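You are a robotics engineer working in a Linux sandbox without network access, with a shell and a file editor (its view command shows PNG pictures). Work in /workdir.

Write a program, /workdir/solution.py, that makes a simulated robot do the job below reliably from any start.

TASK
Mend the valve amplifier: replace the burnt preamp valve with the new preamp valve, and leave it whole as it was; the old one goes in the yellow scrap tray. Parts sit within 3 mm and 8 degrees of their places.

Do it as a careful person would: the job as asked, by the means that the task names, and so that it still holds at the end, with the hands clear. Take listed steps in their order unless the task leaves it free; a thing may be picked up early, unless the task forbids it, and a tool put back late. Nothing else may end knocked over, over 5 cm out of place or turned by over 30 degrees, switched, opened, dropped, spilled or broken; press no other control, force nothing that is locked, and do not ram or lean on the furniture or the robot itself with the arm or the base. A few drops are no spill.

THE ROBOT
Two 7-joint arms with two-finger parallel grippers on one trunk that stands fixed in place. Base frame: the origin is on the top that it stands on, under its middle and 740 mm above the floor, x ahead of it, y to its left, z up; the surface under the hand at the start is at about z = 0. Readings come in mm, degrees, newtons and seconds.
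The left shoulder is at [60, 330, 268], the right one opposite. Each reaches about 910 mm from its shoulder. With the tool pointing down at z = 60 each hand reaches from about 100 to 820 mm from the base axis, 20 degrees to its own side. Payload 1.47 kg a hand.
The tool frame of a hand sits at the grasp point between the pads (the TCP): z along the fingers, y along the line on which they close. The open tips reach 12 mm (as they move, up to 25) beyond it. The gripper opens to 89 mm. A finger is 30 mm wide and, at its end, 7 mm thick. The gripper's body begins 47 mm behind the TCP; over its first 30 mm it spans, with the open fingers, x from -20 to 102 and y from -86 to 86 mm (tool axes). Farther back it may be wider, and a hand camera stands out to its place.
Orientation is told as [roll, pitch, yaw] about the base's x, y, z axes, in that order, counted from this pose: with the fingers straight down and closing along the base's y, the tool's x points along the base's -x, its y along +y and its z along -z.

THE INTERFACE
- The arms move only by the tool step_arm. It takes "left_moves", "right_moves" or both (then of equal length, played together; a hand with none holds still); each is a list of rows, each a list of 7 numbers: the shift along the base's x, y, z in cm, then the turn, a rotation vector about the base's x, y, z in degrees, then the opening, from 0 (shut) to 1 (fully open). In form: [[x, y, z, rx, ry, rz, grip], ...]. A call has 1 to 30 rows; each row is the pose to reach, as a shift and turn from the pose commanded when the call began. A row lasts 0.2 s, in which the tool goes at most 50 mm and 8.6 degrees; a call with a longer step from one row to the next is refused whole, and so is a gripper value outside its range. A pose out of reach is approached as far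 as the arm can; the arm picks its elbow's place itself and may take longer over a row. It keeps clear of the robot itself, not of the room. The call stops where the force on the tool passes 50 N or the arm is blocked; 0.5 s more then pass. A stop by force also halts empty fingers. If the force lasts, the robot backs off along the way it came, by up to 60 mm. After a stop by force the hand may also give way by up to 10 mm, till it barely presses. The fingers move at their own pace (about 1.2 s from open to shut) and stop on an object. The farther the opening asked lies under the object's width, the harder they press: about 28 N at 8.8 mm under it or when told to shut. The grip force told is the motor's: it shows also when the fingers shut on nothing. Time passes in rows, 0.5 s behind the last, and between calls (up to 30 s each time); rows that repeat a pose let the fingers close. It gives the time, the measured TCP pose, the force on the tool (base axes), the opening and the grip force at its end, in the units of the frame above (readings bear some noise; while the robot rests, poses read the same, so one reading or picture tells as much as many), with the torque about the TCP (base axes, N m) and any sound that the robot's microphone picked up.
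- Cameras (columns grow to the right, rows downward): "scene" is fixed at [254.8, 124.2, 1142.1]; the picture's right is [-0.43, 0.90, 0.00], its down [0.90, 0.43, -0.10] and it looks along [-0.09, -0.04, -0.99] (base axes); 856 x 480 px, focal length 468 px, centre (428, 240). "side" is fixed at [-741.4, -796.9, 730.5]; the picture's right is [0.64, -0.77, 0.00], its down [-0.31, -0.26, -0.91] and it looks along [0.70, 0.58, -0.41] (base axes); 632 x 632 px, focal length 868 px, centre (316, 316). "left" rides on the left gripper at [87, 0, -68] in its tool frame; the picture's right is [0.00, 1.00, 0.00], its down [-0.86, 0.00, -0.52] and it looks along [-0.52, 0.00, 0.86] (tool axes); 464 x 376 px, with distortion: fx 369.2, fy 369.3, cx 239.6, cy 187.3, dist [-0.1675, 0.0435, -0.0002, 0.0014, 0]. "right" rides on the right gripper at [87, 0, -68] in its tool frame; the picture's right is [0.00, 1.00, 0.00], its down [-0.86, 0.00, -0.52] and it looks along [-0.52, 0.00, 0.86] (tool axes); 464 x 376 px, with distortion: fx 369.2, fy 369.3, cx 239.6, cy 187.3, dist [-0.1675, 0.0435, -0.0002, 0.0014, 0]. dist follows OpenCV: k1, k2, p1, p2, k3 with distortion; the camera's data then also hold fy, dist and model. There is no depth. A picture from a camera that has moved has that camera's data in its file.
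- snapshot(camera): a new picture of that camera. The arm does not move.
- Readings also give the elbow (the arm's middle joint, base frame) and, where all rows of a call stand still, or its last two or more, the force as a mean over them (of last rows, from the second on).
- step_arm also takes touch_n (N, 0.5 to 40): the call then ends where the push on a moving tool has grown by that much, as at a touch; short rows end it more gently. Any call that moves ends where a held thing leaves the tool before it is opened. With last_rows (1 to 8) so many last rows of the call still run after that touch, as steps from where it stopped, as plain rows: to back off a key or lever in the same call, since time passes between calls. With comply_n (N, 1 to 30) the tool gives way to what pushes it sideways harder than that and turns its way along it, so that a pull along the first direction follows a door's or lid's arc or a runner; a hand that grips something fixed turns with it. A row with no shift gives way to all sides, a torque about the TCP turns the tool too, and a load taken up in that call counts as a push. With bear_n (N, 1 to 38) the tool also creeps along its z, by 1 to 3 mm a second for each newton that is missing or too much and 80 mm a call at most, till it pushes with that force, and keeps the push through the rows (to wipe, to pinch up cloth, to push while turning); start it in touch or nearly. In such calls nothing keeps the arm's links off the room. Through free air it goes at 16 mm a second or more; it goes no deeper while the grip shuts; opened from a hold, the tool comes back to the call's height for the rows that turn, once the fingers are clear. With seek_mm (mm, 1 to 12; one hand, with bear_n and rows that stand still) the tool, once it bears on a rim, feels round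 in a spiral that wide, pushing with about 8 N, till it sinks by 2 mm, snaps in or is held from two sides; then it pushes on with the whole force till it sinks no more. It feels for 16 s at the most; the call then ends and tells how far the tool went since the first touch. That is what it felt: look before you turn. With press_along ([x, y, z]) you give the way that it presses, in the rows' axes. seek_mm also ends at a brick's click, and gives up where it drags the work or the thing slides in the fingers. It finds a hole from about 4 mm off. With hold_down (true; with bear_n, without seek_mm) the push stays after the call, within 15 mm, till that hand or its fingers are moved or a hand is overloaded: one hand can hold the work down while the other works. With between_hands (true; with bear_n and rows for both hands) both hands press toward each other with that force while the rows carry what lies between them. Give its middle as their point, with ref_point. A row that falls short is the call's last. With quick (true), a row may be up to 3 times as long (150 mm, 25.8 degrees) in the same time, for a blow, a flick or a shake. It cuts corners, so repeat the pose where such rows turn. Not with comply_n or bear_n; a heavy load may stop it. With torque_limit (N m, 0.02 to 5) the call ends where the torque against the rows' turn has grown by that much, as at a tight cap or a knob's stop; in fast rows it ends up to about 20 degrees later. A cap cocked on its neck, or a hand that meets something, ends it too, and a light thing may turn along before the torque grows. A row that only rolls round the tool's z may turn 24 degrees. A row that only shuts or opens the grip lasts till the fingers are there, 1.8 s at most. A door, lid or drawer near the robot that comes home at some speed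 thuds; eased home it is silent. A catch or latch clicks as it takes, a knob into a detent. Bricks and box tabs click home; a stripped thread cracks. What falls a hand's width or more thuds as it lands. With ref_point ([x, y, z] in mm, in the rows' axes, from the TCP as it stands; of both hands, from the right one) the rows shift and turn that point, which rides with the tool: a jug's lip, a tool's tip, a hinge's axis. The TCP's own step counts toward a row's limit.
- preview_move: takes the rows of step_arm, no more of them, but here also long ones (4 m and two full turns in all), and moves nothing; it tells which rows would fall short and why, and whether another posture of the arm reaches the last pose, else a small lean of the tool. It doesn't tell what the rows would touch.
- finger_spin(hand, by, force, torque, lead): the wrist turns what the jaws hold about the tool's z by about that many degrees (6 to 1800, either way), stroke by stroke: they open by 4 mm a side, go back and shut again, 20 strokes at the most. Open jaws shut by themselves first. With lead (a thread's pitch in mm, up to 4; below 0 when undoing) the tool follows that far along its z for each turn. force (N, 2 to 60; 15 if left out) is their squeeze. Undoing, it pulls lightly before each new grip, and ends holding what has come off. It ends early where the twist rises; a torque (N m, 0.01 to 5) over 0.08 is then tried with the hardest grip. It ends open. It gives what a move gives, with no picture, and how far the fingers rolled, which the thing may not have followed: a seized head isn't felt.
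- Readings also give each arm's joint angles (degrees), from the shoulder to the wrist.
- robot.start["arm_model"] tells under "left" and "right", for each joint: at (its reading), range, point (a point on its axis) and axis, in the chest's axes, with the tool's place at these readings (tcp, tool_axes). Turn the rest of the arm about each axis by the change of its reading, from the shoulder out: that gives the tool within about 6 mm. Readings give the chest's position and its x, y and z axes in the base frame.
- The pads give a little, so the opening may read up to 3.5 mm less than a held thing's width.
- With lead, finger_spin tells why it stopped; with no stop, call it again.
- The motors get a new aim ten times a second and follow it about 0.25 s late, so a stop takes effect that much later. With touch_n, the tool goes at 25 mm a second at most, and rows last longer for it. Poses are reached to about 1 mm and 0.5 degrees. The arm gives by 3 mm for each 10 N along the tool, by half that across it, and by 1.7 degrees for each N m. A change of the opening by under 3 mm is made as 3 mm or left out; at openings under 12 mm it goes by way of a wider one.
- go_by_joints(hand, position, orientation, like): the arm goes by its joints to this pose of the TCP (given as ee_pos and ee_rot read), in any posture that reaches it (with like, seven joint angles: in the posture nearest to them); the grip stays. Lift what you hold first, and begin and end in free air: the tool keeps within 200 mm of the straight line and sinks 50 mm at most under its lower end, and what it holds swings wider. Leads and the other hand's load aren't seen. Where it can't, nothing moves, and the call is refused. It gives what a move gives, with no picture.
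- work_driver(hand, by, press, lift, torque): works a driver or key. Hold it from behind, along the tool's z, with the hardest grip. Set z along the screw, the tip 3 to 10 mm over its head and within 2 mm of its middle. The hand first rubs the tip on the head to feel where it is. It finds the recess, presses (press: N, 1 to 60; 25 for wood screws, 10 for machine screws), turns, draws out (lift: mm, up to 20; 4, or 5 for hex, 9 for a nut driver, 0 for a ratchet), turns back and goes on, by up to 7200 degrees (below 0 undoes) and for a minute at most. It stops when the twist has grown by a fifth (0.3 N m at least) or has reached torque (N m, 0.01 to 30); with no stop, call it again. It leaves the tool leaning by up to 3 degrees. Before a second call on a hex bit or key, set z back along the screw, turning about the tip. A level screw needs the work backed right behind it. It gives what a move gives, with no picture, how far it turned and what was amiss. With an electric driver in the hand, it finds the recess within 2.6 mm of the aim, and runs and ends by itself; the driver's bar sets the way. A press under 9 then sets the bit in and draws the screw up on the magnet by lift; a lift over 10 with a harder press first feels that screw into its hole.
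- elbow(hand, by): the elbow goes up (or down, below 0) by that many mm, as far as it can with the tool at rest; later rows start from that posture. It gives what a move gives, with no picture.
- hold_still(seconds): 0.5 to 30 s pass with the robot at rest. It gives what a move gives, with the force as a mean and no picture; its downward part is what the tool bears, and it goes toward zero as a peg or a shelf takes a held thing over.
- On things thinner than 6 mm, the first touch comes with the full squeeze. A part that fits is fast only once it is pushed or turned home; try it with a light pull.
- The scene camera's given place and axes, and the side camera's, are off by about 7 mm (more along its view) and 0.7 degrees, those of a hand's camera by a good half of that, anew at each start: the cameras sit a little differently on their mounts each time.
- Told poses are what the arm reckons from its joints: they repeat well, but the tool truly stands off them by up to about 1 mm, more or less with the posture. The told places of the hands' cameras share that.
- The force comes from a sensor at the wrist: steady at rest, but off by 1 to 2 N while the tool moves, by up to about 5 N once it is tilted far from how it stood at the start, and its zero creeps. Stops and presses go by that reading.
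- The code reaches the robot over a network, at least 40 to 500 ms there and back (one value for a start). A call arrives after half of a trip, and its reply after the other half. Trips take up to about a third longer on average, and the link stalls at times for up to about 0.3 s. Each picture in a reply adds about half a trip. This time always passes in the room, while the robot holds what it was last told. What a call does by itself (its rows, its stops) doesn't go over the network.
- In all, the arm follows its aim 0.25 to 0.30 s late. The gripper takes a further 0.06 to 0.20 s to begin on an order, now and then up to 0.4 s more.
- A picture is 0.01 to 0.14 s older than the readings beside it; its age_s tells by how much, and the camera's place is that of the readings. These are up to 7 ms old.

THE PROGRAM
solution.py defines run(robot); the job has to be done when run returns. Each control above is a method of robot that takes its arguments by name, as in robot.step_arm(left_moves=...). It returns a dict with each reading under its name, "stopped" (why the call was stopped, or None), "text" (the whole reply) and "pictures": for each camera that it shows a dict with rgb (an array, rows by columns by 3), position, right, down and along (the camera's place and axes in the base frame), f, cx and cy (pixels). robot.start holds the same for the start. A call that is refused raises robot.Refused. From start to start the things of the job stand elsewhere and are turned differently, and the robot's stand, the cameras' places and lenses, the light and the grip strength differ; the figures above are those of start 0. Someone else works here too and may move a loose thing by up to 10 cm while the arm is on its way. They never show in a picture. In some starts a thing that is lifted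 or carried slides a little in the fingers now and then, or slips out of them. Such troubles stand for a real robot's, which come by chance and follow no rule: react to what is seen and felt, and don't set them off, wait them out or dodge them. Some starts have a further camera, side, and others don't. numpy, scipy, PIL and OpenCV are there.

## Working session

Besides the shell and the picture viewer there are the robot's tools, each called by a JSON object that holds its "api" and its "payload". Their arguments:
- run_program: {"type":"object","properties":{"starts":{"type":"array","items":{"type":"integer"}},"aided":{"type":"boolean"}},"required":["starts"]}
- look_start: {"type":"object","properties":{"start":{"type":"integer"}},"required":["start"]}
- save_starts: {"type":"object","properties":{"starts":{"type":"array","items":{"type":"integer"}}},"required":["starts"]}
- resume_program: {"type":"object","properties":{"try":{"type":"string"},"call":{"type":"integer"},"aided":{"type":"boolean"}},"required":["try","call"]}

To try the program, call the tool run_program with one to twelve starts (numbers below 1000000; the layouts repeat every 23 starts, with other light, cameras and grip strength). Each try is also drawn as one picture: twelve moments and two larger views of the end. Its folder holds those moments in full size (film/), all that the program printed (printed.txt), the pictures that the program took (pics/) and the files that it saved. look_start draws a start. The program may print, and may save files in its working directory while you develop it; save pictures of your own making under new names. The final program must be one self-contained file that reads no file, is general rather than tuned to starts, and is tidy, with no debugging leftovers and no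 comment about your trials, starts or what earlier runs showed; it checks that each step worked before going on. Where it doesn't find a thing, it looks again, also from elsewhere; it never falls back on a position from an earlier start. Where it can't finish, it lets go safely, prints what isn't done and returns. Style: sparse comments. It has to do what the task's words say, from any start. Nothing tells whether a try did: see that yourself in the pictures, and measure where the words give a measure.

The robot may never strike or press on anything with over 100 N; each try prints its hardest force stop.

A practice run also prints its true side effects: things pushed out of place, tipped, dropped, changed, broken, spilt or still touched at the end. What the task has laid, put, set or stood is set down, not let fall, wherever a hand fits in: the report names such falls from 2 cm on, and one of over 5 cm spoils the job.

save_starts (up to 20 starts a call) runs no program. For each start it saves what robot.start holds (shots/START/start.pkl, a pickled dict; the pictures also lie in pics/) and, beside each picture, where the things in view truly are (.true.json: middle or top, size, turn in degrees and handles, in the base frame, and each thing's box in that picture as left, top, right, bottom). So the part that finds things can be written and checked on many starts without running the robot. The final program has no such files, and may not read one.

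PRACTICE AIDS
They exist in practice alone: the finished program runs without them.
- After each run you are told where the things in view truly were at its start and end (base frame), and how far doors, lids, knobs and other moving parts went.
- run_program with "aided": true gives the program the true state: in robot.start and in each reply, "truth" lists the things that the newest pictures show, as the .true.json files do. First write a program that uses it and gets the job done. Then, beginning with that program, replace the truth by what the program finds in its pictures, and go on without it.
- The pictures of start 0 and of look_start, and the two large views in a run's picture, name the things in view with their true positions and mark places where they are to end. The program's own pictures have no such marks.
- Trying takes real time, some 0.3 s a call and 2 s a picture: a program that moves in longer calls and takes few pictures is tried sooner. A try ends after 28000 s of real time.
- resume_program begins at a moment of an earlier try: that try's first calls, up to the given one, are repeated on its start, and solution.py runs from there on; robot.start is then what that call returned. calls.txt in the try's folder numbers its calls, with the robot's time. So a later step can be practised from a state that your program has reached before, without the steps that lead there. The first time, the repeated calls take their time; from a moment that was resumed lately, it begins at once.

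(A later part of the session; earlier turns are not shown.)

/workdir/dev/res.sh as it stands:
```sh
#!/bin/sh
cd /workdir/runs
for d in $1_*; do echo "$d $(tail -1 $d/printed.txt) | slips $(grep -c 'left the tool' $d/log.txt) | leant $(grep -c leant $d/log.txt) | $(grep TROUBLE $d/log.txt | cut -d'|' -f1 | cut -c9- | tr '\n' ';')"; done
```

{"api": "run_program", "payload": {"starts": [235,237,238,239,240,241,242,243,244,245,246,258], "aided": true}}

```text
start 235: the program ran to its end; ended at 416 s after 266 calls; force stops 0; side effects: none; picture: runs/034_start235/film.png
truly, at the start (base frame, mm): new preamp valve middle [112.0, -139.0, 24.0], turned 14.0 degrees; power valve middle [135.0, 20.0, 100.0], turned -90.0 degrees; rectifier valve middle [135.0, -36.0, 96.0], turned -90.0 degrees; valve shield middle [135.0, 76.0, 89.0], turned -90.0 degrees; valve cage middle [135.0, 20.0, 115.0], turned -90.0 degrees; yellow scrap tray top [265.0, -332.0, 4.0], turned 90.0 degrees; amplifier leaflet middle [443.0, 118.0, 133.0], turned -92.0 degrees; valve amplifier middle [158.0, 20.0, 59.0], turned -90.0 degrees; blue mini plug middle [374.0, -152.0, 5.0], turned 90.0 degrees; blue harness lead middle [449.0, -169.0, 2.0]; blue mini plug middle [374.0, -188.0, 5.0], turned 90.0 degrees; blue mini plug middle [374.0, -222.0, 5.0], turned 90.0 degrees; blue mini plug middle [374.0, -258.0, 5.0], turned 90.0 degrees; blue mini plug middle [374.0, -292.0, 5.0], turned 90.0 degrees; yellow scrap tray middle [265.0, -332.0, 13.0], turned -90.0 degrees; blue mini plug middle [374.0, -328.0, 5.0], turned 90.0 degrees
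truly, at the end (base frame, mm): new preamp valve middle [135.0, 76.0, 89.0], turned -89.0 degrees; power valve middle [135.0, 20.0, 100.0], turned -90.0 degrees; rectifier valve middle [135.0, -36.0, 96.0], turned -90.0 degrees; valve shield middle [135.0, 76.0, 89.0], turned -90.0 degrees; valve cage middle [135.0, 20.0, 115.0], turned -90.0 degrees; burnt preamp valve middle [267.0, -334.0, 31.0], turned -88.0 degrees; yellow scrap tray top [265.0, -332.0, 4.0], turned 90.0 degrees; valve amplifier middle [158.0, 20.0, 59.0], turned -90.0 degrees; spare valve board middle [88.0, -213.0, 11.0], turned -89.0 degrees; amplifier leaflet middle [443.0, 118.0, 133.0], turned -92.0 degrees
The amplifier is mended.

start 237: the program ran to its end; ended at 291 s after 180 calls; force stops 0; side effects: none; picture: runs/034_start237/film.png
truly, at the start (base frame, mm): new preamp valve middle [67.0, -219.0, 39.0], turned -20.0 degrees; power valve middle [135.0, 20.0, 100.0], turned -90.0 degrees; rectifier valve middle [135.0, -36.0, 96.0], turned -90.0 degrees; valve shield middle [135.0, 76.0, 89.0], turned -90.0 degrees; valve cage middle [135.0, 20.0, 115.0], turned -90.0 degrees; yellow scrap tray top [265.0, -332.0, 4.0], turned 90.0 degrees; amplifier leaflet middle [456.0, 154.0, 133.0], turned -69.0 degrees; blue mini plug middle [374.0, -292.0, 5.0], turned 90.0 degrees; blue mini plug middle [374.0, -258.0, 5.0], turned 90.0 degrees; blue mini plug middle [374.0, -328.0, 5.0], turned 90.0 degrees; blue mini plug middle [374.0, -222.0, 5.0], turned 90.0 degrees; yellow scrap tray middle [265.0, -332.0, 13.0], turned -90.0 degrees; blue mini plug middle [374.0, -188.0, 5.0], turned 90.0 degrees; blue harness lead middle [449.0, -309.0, 2.0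]; blue harness lead middle [449.0, -239.0, 2.0]; blue mini plug middle [374.0, -152.0, 5.0], turned 90.0 degrees
truly, at the end (base frame, mm): new preamp valve middle [135.0, 76.0, 89.0], turned -89.0 degrees; power valve middle [135.0, 20.0, 100.0], turned -90.0 degrees; rectifier valve middle [135.0, -36.0, 96.0], turned -90.0 degrees; valve shield middle [135.0, 76.0, 89.0], turned -96.0 degrees; valve cage middle [135.0, 20.0, 115.0], turned -90.0 degrees; burnt preamp valve middle [268.0, -333.0, 31.0], turned -76.0 degrees; yellow scrap tray top [265.0, -332.0, 4.0], turned 90.0 degrees; valve amplifier middle [158.0, 20.0, 59.0], turned -90.0 degrees; spare valve board middle [102.0, -213.0, 11.0], turned -92.0 degrees; amplifier leaflet middle [456.0, 154.0, 133.0], turned -69.0 degrees; blue mini plug middle [374.0, -152.0, 5.0], turned 90.0 degrees; blue mini plug middle [374.0, -188.0, 5.0], turned 90.0 degrees
The amplifier is mended.

start 238: the program ran to its end; ended at 289 s after 156 calls; force stops 0; side effects: none; picture: runs/034_start238/film.png
truly, at the start (base frame, mm): new preamp valve middle [145.0, -181.0, 39.0], turned 73.0 degrees; valve cage middle [135.0, 20.0, 115.0], turned -90.0 degrees; yellow scrap tray top [265.0, -332.0, 4.0], turned 90.0 degrees; amplifier leaflet middle [449.0, 138.0, 133.0], turned -91.0 degrees; blue mini plug middle [374.0, -152.0, 5.0], turned 90.0 degrees; blue harness lead middle [449.0, -170.0, 2.0]; blue mini plug middle [374.0, -188.0, 5.0], turned 90.0 degrees; blue mini plug middle [374.0, -222.0, 5.0], turned 90.0 degrees; blue mini plug middle [374.0, -258.0, 5.0], turned 90.0 degrees; valve amplifier middle [158.0, 20.0, 59.0], turned -90.0 degrees; blue mini plug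 middle [374.0, -292.0, 5.0], turned 90.0 degrees; blue mini plug middle [374.0, -328.0, 5.0], turned 90.0 degrees; yellow scrap tray middle [265.0, -332.0, 13.0], turned -90.0 degrees
truly, at the end (base frame, mm): new preamp valve middle [135.0, 76.0, 89.0], turned -89.0 degrees; valve cage middle [135.0, 20.0, 115.0], turned -90.0 degrees; burnt preamp valve middle [267.0, -334.0, 31.0], turned -91.0 degrees; yellow scrap tray top [265.0, -332.0, 4.0], turned 90.0 degrees; valve amplifier middle [158.0, 20.0, 59.0], turned -90.0 degrees; spare valve board middle [106.0, -206.0, 11.0], turned -91.0 degrees; amplifier leaflet middle [449.0, 138.0, 133.0], turned -91.0 degrees; blue mini plug middle [374.0, -152.0, 5.0], turned 90.0 degrees; blue mini plug middle [374.0, -188.0, 5.0], turned 90.0 degrees
The amplifier is mended.

start 239: the program ran to its end; ended at 270 s after 158 calls; force stops 0; side effects: none; picture: runs/034_start239/film.png
truly, at the start (base frame, mm): new preamp valve middle [69.0, -158.0, 39.0], turned 141.0 degrees; power valve middle [135.0, 20.0, 100.0], turned -90.0 degrees; rectifier valve middle [135.0, -36.0, 96.0], turned -90.0 degrees; valve shield middle [135.0, 76.0, 89.0], turned -90.0 degrees; valve cage middle [135.0, 20.0, 115.0], turned -90.0 degrees; yellow scrap tray top [265.0, -332.0, 4.0], turned 90.0 degrees; amplifier leaflet middle [462.0, 165.0, 133.0], turned -102.0 degrees; valve amplifier middle [158.0, 20.0, 59.0], turned -90.0 degrees; blue mini plug middle [374.0, -222.0, 5.0], turned 90.0 degrees; blue mini plug middle [374.0, -188.0, 5.0], turned 90.0 degrees; blue mini plug middle [374.0, -258.0, 5.0], turned 90.0 degrees; blue mini plug middle [374.0, -152.0, 5.0], turned 90.0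 degrees; blue mini plug middle [374.0, -292.0, 5.0], turned 90.0 degrees; blue mini plug middle [374.0, -328.0, 5.0], turned 90.0 degrees; yellow scrap tray middle [265.0, -332.0, 13.0], turned -90.0 degrees; blue harness lead middle [449.0, -170.0, 2.0]
truly, at the end (base frame, mm): new preamp valve middle [135.0, 76.0, 89.0], turned -90.0 degrees; power valve middle [135.0, 20.0, 100.0], turned -90.0 degrees; rectifier valve middle [135.0, -36.0, 96.0], turned -90.0 degrees; valve shield middle [135.0, 76.0, 89.0], turned -90.0 degrees; valve cage middle [135.0, 20.0, 115.0], turned -90.0 degrees; burnt preamp valve middle [264.0, -333.0, 31.0], turned -88.0 degrees; yellow scrap tray top [265.0, -332.0, 4.0], turned 90.0 degrees; valve amplifier middle [158.0, 20.0, 59.0], turned -90.0 degrees; spare valve board middle [95.0, -199.0, 11.0], turned -93.0 degrees; amplifier leaflet middle [462.0, 165.0, 133.0], turned -102.0 degrees; blue mini plug middle [374.0, -152.0, 5.0], turned 90.0 degrees; blue mini plug middle [374.0, -188.0, 5.0], turned 90.0 degrees
The amplifier is mended.

start 240: the program ran to its end; ended at 282 s after 157 calls; force stops 0; side effects: none; picture: runs/034_start240/film.png
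truly, at the start (base frame, mm): new preamp valve middle [42.0, -174.0, 27.0], turned 100.0 degrees; valve cage middle [135.0, 70.0, 115.0], turned -90.0 degrees; yellow scrap tray top [265.0, -282.0, 4.0], turned 90.0 degrees; amplifier leaflet middle [445.0, 136.0, 133.0], turned -90.0 degrees; valve amplifier middle [158.0, 70.0, 59.0], turned -90.0 degrees; blue mini plug middle [374.0, -102.0, 5.0], turned 90.0 degrees; blue mini plug middle [374.0, -138.0, 5.0], turned 90.0 degrees
truly, at the end (base frame, mm): new preamp valve middle [135.0, 126.0, 89.0], turned -90.0 degrees; valve cage middle [135.0, 70.0, 115.0], turned -90.0 degrees; burnt preamp valve middle [264.0, -283.0, 31.0], turned -87.0 degrees; yellow scrap tray top [265.0, -282.0, 4.0], turned 90.0 degrees; valve amplifier middle [158.0, 70.0, 59.0], turned -90.0 degrees; amplifier leaflet middle [445.0, 136.0, 133.0], turned -90.0 degrees; spare valve board middle [98.0, -213.0, 11.0], turned -103.0 degrees; blue mini plug middle [374.0, -102.0, 5.0], turned 90.0 degrees; blue mini plug middle [374.0, -138.0, 5.0], turned 90.0 degrees
The amplifier is mended.

start 241: the program ran to its end; ended at 319 s after 186 calls; force stops 0; side effects: none; picture: runs/034_start241/film.png
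truly, at the start (base frame, mm): new preamp valve middle [159.0, -254.0, 39.0], turned 90.0 degrees; valve cage middle [135.0, 20.0, 115.0], turned -90.0 degrees; yellow scrap tray top [265.0, -332.0, 4.0], turned 90.0 degrees; amplifier leaflet middle [451.0, 173.0, 133.0], turned -104.0 degrees; blue mini plug middle [374.0, -222.0, 5.0], turned 90.0 degrees; blue mini plug middle [374.0, -258.0, 5.0], turned 90.0 degrees; blue mini plug middle [374.0, -188.0, 5.0], turned 90.0 degrees; blue mini plug middle [374.0, -292.0, 5.0], turned 90.0 degrees; blue mini plug middle [374.0, -152.0, 5.0], turned 90.0 degrees; yellow scrap tray middle [265.0, -332.0, 13.0], turned -90.0 degrees; blue mini plug middle [374.0, -328.0, 5.0], turned 90.0 degrees; blue harness lead middle [449.0, -239.0, 2.0]; blue harness lead middle [449.0, -169.0, 2.0]; blue harness lead middle [449.0, -309.0, 2.0]; spare valve board middle [124.0, -209.0, 11.0], turned -83.0 degrees; valve amplifier middle [158.0, 20.0, 59.0], turned -90.0 degrees
truly, at the end (base frame, mm): new preamp valve middle [135.0, 76.0, 89.0], turned -92.0 degrees; valve cage middle [135.0, 20.0, 115.0], turned -90.0 degrees; burnt preamp valve middle [268.0, -333.0, 31.0], turned -72.0 degrees; yellow scrap tray top [265.0, -332.0, 4.0], turned 90.0 degrees; valve amplifier middle [158.0, 20.0, 59.0], turned -90.0 degrees; spare valve board middle [124.0, -209.0, 11.0], turned -83.0 degrees; amplifier leaflet middle [451.0, 173.0, 133.0], turned -104.0 degrees; blue mini plug middle [374.0, -152.0, 5.0], turned 90.0 degrees; blue mini plug middle [374.0, -188.0, 5.0], turned 90.0 degrees
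The amplifier is mended.

start 242: the program ran to its end; ended at 364 s after 186 calls; force stops 0; side effects: none; picture: runs/034_start242/film.png
truly, at the start (base frame, mm): new preamp valve middle [143.0, -159.0, 27.0], turned 72.0 degrees; valve cage middle [135.0, 20.0, 115.0], turned -90.0 degrees; yellow scrap tray top [265.0, -332.0, 4.0], turned 90.0 degrees; amplifier leaflet middle [447.0, 134.0, 133.0], turned -90.0 degrees; valve amplifier middle [158.0, 20.0, 59.0], turned -90.0 degrees; yellow scrap tray middle [265.0, -332.0, 13.0], turned -90.0 degrees; blue mini plug middle [374.0, -258.0, 5.0], turned 90.0 degrees; blue mini plug middle [374.0, -292.0, 5.0], turned 90.0 degrees; blue mini plug middle [374.0, -152.0, 5.0], turned 90.0 degrees; blue mini plug middle [374.0, -222.0, 5.0], turned 90.0 degrees
truly, at the end (base frame, mm): new preamp valve middle [135.0, 76.0, 89.0], turned -91.0 degrees; valve cage middle [135.0, 20.0, 115.0], turned -90.0 degrees; burnt preamp valve middle [267.0, -333.0, 31.0], turned -102.0 degrees; yellow scrap tray top [265.0, -332.0, 4.0], turned 90.0 degrees; valve amplifier middle [158.0, 20.0, 59.0], turned -90.0 degrees; spare valve board middle [88.0, -187.0, 11.0], turned -88.0 degrees; amplifier leaflet middle [447.0, 134.0, 133.0], turned -90.0 degrees; blue mini plug middle [374.0, -152.0, 5.0], turned 90.0 degrees; blue mini plug middle [374.0, -188.0, 5.0], turned 90.0 degrees
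The amplifier is mended.

start 243: the program ran to its end; ended at 272 s after 158 calls; force stops 0; side effects: none; picture: runs/034_start243/film.png
truly, at the start (base frame, mm): new preamp valve middle [120.0, -114.0, 39.0], turned -14.0 degrees; power valve middle [135.0, 70.0, 100.0], turned -90.0 degrees; rectifier valve middle [135.0, 14.0, 96.0], turned -90.0 degrees; valve shield middle [135.0, 126.0, 89.0], turned -90.0 degrees; valve cage middle [135.0, 70.0, 115.0], turned -90.0 degrees; yellow scrap tray top [265.0, -282.0, 4.0], turned 90.0 degrees; amplifier leaflet middle [458.0, 160.0, 133.0], turned -72.0 degrees; blue mini plug middle [374.0, -138.0, 5.0], turned 90.0 degrees; blue mini plug middle [374.0, -102.0, 5.0], turned 90.0 degrees; blue mini plug middle [374.0, -172.0, 5.0], turned 90.0 degrees; blue mini plug middle [374.0, -208.0, 5.0], turned 90.0 degrees; blue harness lead middle [449.0, -119.0, 2.0]; blue harness lead middle [449.0, -189.0, 2.0]; blue mini plug middle [374.0, -242.0, 5.0], turned 90.0 degrees; blue mini plug middle [374.0, -278.0, 5.0], turned 90.0 degrees; blue harness lead middle [449.0, -259.0, 2.0]
truly, at the end (base frame, mm): new preamp valve middle [135.0, 126.0, 89.0], turned -90.0 degrees; power valve middle [135.0, 70.0, 100.0], turned -90.0 degrees; rectifier valve middle [135.0, 14.0, 96.0], turned -90.0 degrees; valve shield middle [135.0, 126.0, 89.0], turned -89.0 degrees; valve cage middle [135.0, 70.0, 115.0], turned -90.0 degrees; burnt preamp valve middle [265.0, -281.0, 31.0], turned -88.0 degrees; yellow scrap tray top [265.0, -282.0, 4.0], turned 90.0 degrees; valve amplifier middle [158.0, 70.0, 59.0], turned -90.0 degrees; spare valve board middle [95.0, -155.0, 11.0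], turned -86.0 degrees; amplifier leaflet middle [458.0, 160.0, 133.0], turned -72.0 degrees
The amplifier is mended.

start 244: the program ran to its end; ended at 336 s after 212 calls; force stops 0; side effects: none; picture: runs/034_start244/film.png
truly, at the start (base frame, mm): new preamp valve middle [117.0, -235.0, 39.0], turned 1.0 degrees; valve cage middle [135.0, 20.0, 115.0], turned -90.0 degrees; yellow scrap tray top [265.0, -332.0, 4.0], turned 90.0 degrees; amplifier leaflet middle [447.0, 83.0, 133.0], turned -87.0 degrees; valve amplifier middle [158.0, 20.0, 59.0], turned -90.0 degrees; blue mini plug middle [374.0, -258.0, 5.0], turned 90.0 degrees; blue mini plug middle [374.0, -222.0, 5.0], turned 90.0 degrees; yellow scrap tray middle [265.0, -332.0, 13.0], turned -90.0 degrees; blue mini plug middle [374.0, -292.0, 5.0], turned 90.0 degrees; blue mini plug middle [374.0, -188.0, 5.0], turned 90.0 degrees; blue mini plug middle [374.0, -152.0, 5.0], turned 90.0 degrees; blue mini plug middle [374.0, -328.0, 5.0], turned 90.0 degrees; blue harness lead middle [449.0, -239.0, 2.0]; blue harness lead middle [449.0, -309.0, 2.0]; blue harness lead middle [449.0, -169.0, 2.0]
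truly, at the end (base frame, mm): new preamp valve middle [135.0, 76.0, 89.0], turned -91.0 degrees; valve cage middle [135.0, 20.0, 115.0], turned -90.0 degrees; burnt preamp valve middle [267.0, -331.0, 31.0], turned -92.0 degrees; yellow scrap tray top [265.0, -332.0, 4.0], turned 90.0 degrees; valve amplifier middle [158.0, 20.0, 59.0], turned -90.0 degrees; spare valve board middle [113.0, -206.0, 11.0], turned -97.0 degrees; amplifier leaflet middle [447.0, 83.0, 133.0], turned -87.0 degrees; blue mini plug middle [374.0, -152.0, 5.0], turned 90.0 degrees; blue mini plug middle [374.0, -188.0, 5.0], turned 90.0 degrees
Trouble: the cage did not come up.
The amplifier is mended.

start 245: the program ran to its end; ended at 241 s after 154 calls; force stops 0; side effects: none; picture: runs/034_start245/film.png
truly, at the start (base frame, mm): new preamp valve middle [104.0, -179.0, 39.0], turned -86.0 degrees; power valve middle [135.0, 20.0, 100.0], turned -90.0 degrees; rectifier valve middle [135.0, -36.0, 96.0], turned -90.0 degrees; valve shield middle [135.0, 76.0, 89.0], turned -90.0 degrees; valve cage middle [135.0, 20.0, 115.0], turned -90.0 degrees; yellow scrap tray top [265.0, -332.0, 4.0], turned 90.0 degrees; amplifier leaflet middle [466.0, 103.0, 133.0], turned -92.0 degrees; blue mini plug middle [374.0, -222.0, 5.0], turned 90.0 degrees; blue mini plug middle [374.0, -258.0, 5.0], turned 90.0 degrees; blue mini plug middle [374.0, -188.0, 5.0], turned 90.0 degrees; blue mini plug middle [374.0, -292.0, 5.0], turned 90.0 degrees; blue mini plug middle [374.0, -152.0, 5.0], turned 90.0 degrees; yellow scrap tray middle [265.0, -332.0, 13.0], turned -90.0 degrees; blue mini plug middle [374.0, -328.0, 5.0], turned 90.0 degrees; blue harness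 lead middle [449.0, -239.0, 2.0]; blue harness lead middle [449.0, -169.0, 2.0]
truly, at the end (base frame, mm): new preamp valve middle [135.0, 76.0, 89.0], turned -90.0 degrees; power valve middle [135.0, 20.0, 100.0], turned -90.0 degrees; rectifier valve middle [135.0, -36.0, 96.0], turned -90.0 degrees; valve shield middle [135.0, 76.0, 89.0], turned -91.0 degrees; valve cage middle [135.0, 20.0, 115.0], turned -90.0 degrees; burnt preamp valve middle [266.0, -333.0, 31.0], turned -87.0 degrees; yellow scrap tray top [265.0, -332.0, 4.0], turned 90.0 degrees; valve amplifier middle [158.0, 20.0, 59.0], turned -90.0 degrees; spare valve board middle [109.0, -214.0, 11.0], turned -80.0 degrees; amplifier leaflet middle [466.0, 103.0, 133.0], turned -92.0 degrees; blue mini plug middle [374.0, -188.0, 5.0], turned 90.0 degrees
The amplifier is mended.

start 246: the program ran to its end; ended at 281 s after 182 calls; force stops 0; side effects: none; picture: runs/034_start246/film.png
truly, at the start (base frame, mm): new preamp valve middle [156.0, -268.0, 27.0], turned -16.0 degrees; valve cage middle [135.0, 20.0, 115.0], turned -90.0 degrees; yellow scrap tray top [265.0, -332.0, 4.0], turned 90.0 degrees; amplifier leaflet middle [456.0, 192.0, 133.0], turned -95.0 degrees; valve amplifier middle [158.0, 20.0, 59.0], turned -90.0 degrees; blue mini plug middle [374.0, -152.0, 5.0], turned 90.0 degrees; blue harness lead middle [449.0, -170.0, 2.0]; blue mini plug middle [374.0, -188.0, 5.0], turned 90.0 degrees; blue mini plug middle [374.0, -222.0, 5.0], turned 90.0 degrees; blue harness lead middle [449.0, -240.0, 2.0]; blue mini plug middle [374.0, -258.0, 5.0], turned 90.0 degrees; blue mini plug middle [374.0, -292.0, 5.0], turned 90.0 degrees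; yellow scrap tray middle [265.0, -332.0, 13.0], turned -90.0 degrees; blue mini plug middle [374.0, -328.0, 5.0], turned 90.0 degrees
truly, at the end (base frame, mm): new preamp valve middle [135.0, 76.0, 89.0], turned -88.0 degrees; valve cage middle [135.0, 20.0, 115.0], turned -90.0 degrees; burnt preamp valve middle [273.0, -331.0, 15.0], turned -92.0 degrees; yellow scrap tray top [265.0, -332.0, 4.0], turned 90.0 degrees; valve amplifier middle [158.0, 20.0, 59.0], turned -90.0 degrees; spare valve board middle [100.0, -210.0, 11.0], turned -90.0 degrees; amplifier leaflet middle [456.0, 192.0, 133.0], turned -95.0 degrees; blue mini plug middle [374.0, -152.0, 5.0], turned 90.0 degrees; blue mini plug middle [374.0, -188.0, 5.0], turned 90.0 degrees
The amplifier is mended.

start 258: the program ran to its end; ended at 344 s after 212 calls; force stops 0; side effects: none; picture: runs/034_start258/film.png
truly, at the start (base frame, mm): new preamp valve middle [112.0, -139.0, 24.0], turned 14.0 degrees; power valve middle [135.0, 20.0, 100.0], turned -90.0 degrees; rectifier valve middle [135.0, -36.0, 96.0], turned -90.0 degrees; valve shield middle [135.0, 76.0, 89.0], turned -90.0 degrees; valve cage middle [135.0, 20.0, 115.0], turned -90.0 degrees; yellow scrap tray top [265.0, -332.0, 4.0], turned 90.0 degrees; amplifier leaflet middle [443.0, 118.0, 133.0], turned -92.0 degrees; yellow scrap tray middle [265.0, -332.0, 13.0], turned -90.0 degrees; blue mini plug middle [374.0, -258.0, 5.0], turned 90.0 degrees; blue mini plug middle [374.0, -292.0, 5.0], turned 90.0 degrees; blue mini plug middle [374.0, -222.0, 5.0], turned 90.0 degrees
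truly, at the end (base frame, mm): new preamp valve middle [135.0, 76.0, 89.0], turned -91.0 degrees; power valve middle [135.0, 20.0, 100.0], turned -90.0 degrees; rectifier valve middle [135.0, -36.0, 96.0], turned -90.0 degrees; valve shield middle [135.0, 76.0, 89.0], turned -91.0 degrees; valve cage middle [135.0, 20.0, 115.0], turned -90.0 degrees; burnt preamp valve middle [267.0, -333.0, 31.0], turned -99.0 degrees; yellow scrap tray top [265.0, -332.0, 4.0], turned 90.0 degrees; valve amplifier middle [158.0, 20.0, 59.0], turned -90.0 degrees; spare valve board middle [88.0, -213.0, 11.0], turned -89.0 degrees; amplifier leaflet middle [443.0, 118.0, 133.0], turned -92.0 degrees; blue mini plug middle [374.0, -152.0, 5.0], turned 90.0 degrees; blue mini plug middle [374.0, -188.0, 5.0], turned 90.0 degrees
Trouble: the arm was stopped on its way.
The amplifier is mended.
```

```bash
cd /workdir/dev; ./res.sh 034; grep -h "^align" /workdir/runs/034_*/log.txt
```

```text
034_start235 The amplifier is mended. | slips 0 | leant 0 | 
034_start237 The amplifier is mended. | slips 0 | leant 0 | 
034_start238 The amplifier is mended. | slips 0 | leant 0 | 
034_start239 The amplifier is mended. | slips 0 | leant 0 | 
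034_start240 The amplifier is mended. | slips 0 | leant 0 | 
034_start241 The amplifier is mended. | slips 0 | leant 0 | 
034_start242 The amplifier is mended. | slips 0 | leant 0 | 
034_start243 The amplifier is mended. | slips 0 | leant 0 | 
034_start244 The amplifier is mended. | slips 1 | leant 0 | the cage did not come up ;
034_start245 The amplifier is mended. | slips 0 | leant 0 | 
034_start246 The amplifier is mended. | slips 0 | leant 0 | 
034_start258 The amplifier is mended. | slips 1 | leant 0 | the arm was stopped on its way ;
align [-6.41 -3.02  0.01 -0.29 -0.89 -0.31] [135.4  19.8  -0. ] 0.68
align [-0.07 -0.4   0.21 -0.04  0.08 -0.06] [135.04  19.82  -0.  ] 0.7
align [-0.86 -0.77  0.11 -0.04 -0.08 -0.14] [134.57  20.16  -0.  ] 0.71
align [-1.37 -2.57  0.15 -0.15 -0.13 -0.39] [134.83  19.47  -0.  ] 0.69
align [-0.25  0.42  0.14  0.09 -0.   -0.02] [134.95  69.98  -0.  ] 0.74
align [0.4  0.84 0.09 0.07 0.12 0.05] [134.51  19.31  -0.  ] 0.72
align [-2.13 -0.22  0.01 -0.05 -0.28  0.02] [134.83  19.84  -0.  ] 0.76
align [-2.69 -0.52  0.16 -0.04 -0.23 -0.07] [134.8   69.73  -0.  ] 0.73
align [ 0.3   1.47 -0.07  0.15  0.1   0.11] [134.97  20.1   -0.  ] 0.74
align [-2.4   1.53 -0.21  0.07 -0.26  0.12] [134.65  19.42  -0.  ] 0.7
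align [-0.    0.07  0.05  0.02  0.06 -0.05] [135.36  19.61  -0.  ] 0.76
align [ 1.33 -1.    0.11 -0.04  0.24 -0.21] [134.95  19.7   -0.  ] 0.74
```

```bash
pgrep -af train2; tail -3 /tmp/train_v.txt; cd /workdir/dev; grep -A16 "snap burnt_valve_grip\|snap burnt_valve_over" /workdir/runs/034_start246/log.txt | cut -c1-210 | head -30; grep -B3 -A6 "left the tool" /workdir/runs/034_start258/log.txt /workdir/runs/033_start233/log.txt | cut -d: -f2- | cut -c1-170
```

```text
10786 sh -c python3 train2.py v 3 > /tmp/train_v.txt 2>&1; python3 train2.py s 2 > /tmp/train_s.txt 2>&1; python3 train2.py o 2 > /tmp/train_o.txt 2>&1
52 snap burnt_valve_over
refit socket 1 [ 0.31 -0.36  0.   -0.   -0.    0.  ] 1.0 | T [135.0, 76.0, 89.0] -90.0 0
53 step l t 80.7 [135.5, 75.7, 151.8] [-0.1, -0.1, 0.2] F [0.2, 0.1, 0.2] M [-0.01, 0.03, 0.01] w 34.9 J [72, -37, 0, 162, 0, 54, -106]  
54 step l t 83.3 [135.6, 75.3, 110.0] [-0.1, -0.1, 0.2] F [0.2, 0.3, 0.5] M [-0.05, 0.02, 0.01] w 34.9 J [72, -31, 0, 166, 0, 44, -106] {'touch_n': 4} 
55 step l t 84.5 [135.5, 75.5, 109.9] [0.0, -0.1, 0.2] F [0.0, 1.0, 0.6] M [-0.02, 0.03, 0.01] w 21.1 J [72, -31, 0, 166, 0, 44, -106]  
56 step l t 88.0 [135.4, 75.9, 176.1] [0.0, -0.1, 0.2] F [0.6, -0.1, -0.2] M [0.01, 0.09, 0.01] w 20.4 J [72, -39, 0, 159, 0, 60, -106]  ['heard: pop']
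58 step l t 91.8 [250.9, -335.7, 183.2] [0.0, -0.1, 0.1] F [0.3, 0.0, 0.2] M [0.0, 0.05, 0.0] w 20.4 J [73, 53, 0, 44, 0, 82, -105]  
59 snap tray
tray 0.91080326 [ 264. -330.    0.] -2.0
61 step l t 94.5 [264.5, -330.8, 78.1] [0.0, 0.0, -2.0] F [0.2, -0.1, 0.4] M [0.01, 0.03, 0.0] w 20.4 J [73, 55, -1, 58, 1, 66, -109]  
62 step l t 96.9 [264.3, -330.1, 57.0] [0.0, 0.0, -2.0] F [0.1, 0.0, 0.7] M [-0.02, -0.01, 0.0] w 20.4 J [73, 56, -1, 59, 1, 63, -109] {'touch_n': 2} ["stopped in row 9 (left hand): the force on the tool change
63 step l t 98.1 [264.3, -330.0, 56.9] [0.1, 0.0, -2.0] F [0.1, 0.0, 0.1] M [0.0, 0.01, 0.0] w 35.6 J [73, 56, -1, 59, 1, 63, -109]  
64 step l t 99.7 [264.3, -329.8, 99.0] [0.0, 0.0, -2.0] F [0.2, -0.1, 0.4] M [0.02, 0.03, 0.0] w 35.6 J [73, 53, 0, 57, 0, 68, -109]  
66 step l t 102.5 [234.4, -301.6, 268.1] [-0.1, 0.0, -25.0] F [-0.2, 0.4, 0.1] M [-0.06, -0.02, 0.01] w 35.6 J [71, 41, 5, 51, -3, 87, -129]  
67 snap tray
69 step l t 103.9 [266.5, -301.2, 267.8] [-0.1, -0.1, -40.1] F [-0.3, 0.0, 0.4] M [0.0, -0.04, 0.0] w 35.6 J [68, 45, 7, 44, -5, 90, -146]  
70 snap tray
/workdir/runs/034_start258/log.txt-refit cage 1 [ 0.01  0.01  0.   -0.   -0.    0.04] 0.64 | T [291.0, 489.0, 55.0] -90.0 0
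/workdir/runs/034_start258/log.txt-178 step l t 291.5 [291.1, 488.2, 142.5] [-0.1, 0.1, 90.4] F [0.0, 0.0, -3.1] M [-0.01, 0.02, -0.01] w 12.0 J [9, -42, -44, 159, -33, 5
 120} ['left hand out of reach, approached as far as the arm can: row 1']
181 step l t 294.8 [249.7, 362.8, 182.7] [-0.4, -0.4, 90.4] F [0.0, 0.1, 0.0] M [-0.02, 0.02, -0.01] w 0.0 J [-13, -62, 4, 168, 3, 73, -102]  ['stopped in row 5 (left han
/workdir/runs/034_start258/log.txt-TROUBLE the arm was stopped on its way | T [281.0, 452.0, 55.0] -90.0 0
/workdir/runs/034_start258/log.txt-182 step l t 297.0 [249.4, 362.6, 259.7] [-0.3, -0.2, 90.4] F [-0.1, -0.1, 0.1] M [0.0, 0.0, -0.01] w 0.0 J [-14, -61, 3, 155, 2, 85, -
/workdir/runs/034_start258/log.txt-184 step l t 299.5 [214.9, 326.4, 397.0] [-0.3, -0.3, 45.4] F [0.1, -0.1, 0.2] M [0.02, 0.04, 0.0] w 0.0 J [3, -59, 0, 131, 0, 107, -13
/workdir/runs/034_start258/log.txt-185 snap cage_far
/workdir/runs/034_start258/log.txt-187 step l t 302.7 [303.2, 273.3, 371.5] [-0.3, -0.5, 120.4] F [-0.2, -0.1, 0.2] M [0.01, -0.02, 0.0] w 0.0 J [-24, -48, 21, 128, 15, 9
/workdir/runs/034_start258/log.txt-188 snap cage_far
--
/workdir/runs/033_start233/log.txt-182 snap cage_grip
/workdir/runs/033_start233/log.txt-refit cage 1 [-0.42 -0.21  0.    0.   -0.    0.47] 0.34 | T [258.0, 527.0, 55.0] -91.0 0
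/workdir/runs/033_start233/log.txt-183 step l t 290.1 [257.8, 525.8, 142.6] [-0.1, 0.0, 89.4] F [-0.2, 0.2, 0.0] M [-0.02, -0.04, -0.01] w 7.1 J [-33, -33, -11, 161, -7, 
185 step l t 291.2 [257.5, 526.0, 141.6] [0.0, 0.1, 89.4] F [-0.2, 0.3, 0.2] M [-0.04, -0.04, -0.01] w 0.0 J [-33, -32, -11, 161, -7, 51, -129]  ['stopped in row 1 (left 
/workdir/runs/033_start233/log.txt-TROUBLE the arm was stopped on its way | T [259.0, 533.0, 55.0] -89.0 0
/workdir/runs/033_start233/log.txt-186 step l t 294.1 [257.4, 525.4, 241.3] [-0.1, 0.1, 89.4] F [-0.3, -0.2, -0.1] M [0.0, -0.04, -0.01] w 0.0 J [-32, -40, -10, 148, -6, 
/workdir/runs/033_start233/log.txt-188 step l t 296.6 [150.6, 446.6, 374.0] [0.0, 0.2, 94.6] F [-0.2, 0.1, 0.2] M [0.0, -0.02, -0.01] w 0.0 J [-36, -62, -5, 135, -5, 107,
/workdir/runs/033_start233/log.txt-189 snap cage_far
/workdir/runs/033_start233/log.txt-191 step l t 298.8 [306.6, 433.1, 374.1] [0.0, 0.0, 119.4] F [-0.3, 0.2, 0.1] M [-0.04, -0.04, 0.0] w 0.0 J [-44, -41, 13, 126, 8, 93, 
/workdir/runs/033_start233/log.txt-192 snap cage_far
```

```bash
pgrep -af train2; tail -5 /tmp/train_v.txt /tmp/train_s.txt /tmp/train_o.txt 2>/dev/null; cd /workdir/dev; ls; wc -l p*.py dbg.py
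```

```text
10786 sh -c python3 train2.py v 3 > /tmp/train_v.txt 2>&1; python3 train2.py s 2 > /tmp/train_s.txt 2>&1; python3 train2.py o 2 > /tmp/train_o.txt 2>&1
a1.py
a2.py
a3.py
a4.py
a5.py
arm.py
base.py
cagesets.py
cam.py
cases.py
dbg.py
ds.py
e1.py
e2.py
e3.py
e4.py
e5.py
fin.py
hook_drop.py
kin.py
labels.py
lg.sh
ls.sh
mk.sh
mont.py
old
p1_core.py
p1_looks.py
p2_view.py
p3_room.py
p3_sparts.py
p3_tfind.py
p4_job.py
p5_steps.py
q.py
res.sh
rodlab.py
signs.py
sub.py
summ.py
t_clut.py
t_fit.py
t_gauge.py
t_l5.py
t_map.py
t_mount.py
t_opt.py
t_pitch.py
t_reach.py
t_stripe.py
t_up.py
t_yaw.py
train1.py
train2.py
  204 p1_core.py
    9 p1_looks.py
  166 p2_view.py
   85 p3_room.py
  155 p3_sparts.py
  149 p3_tfind.py
  280 p4_job.py
  363 p5_steps.py
   42 dbg.py
 1453 total
```

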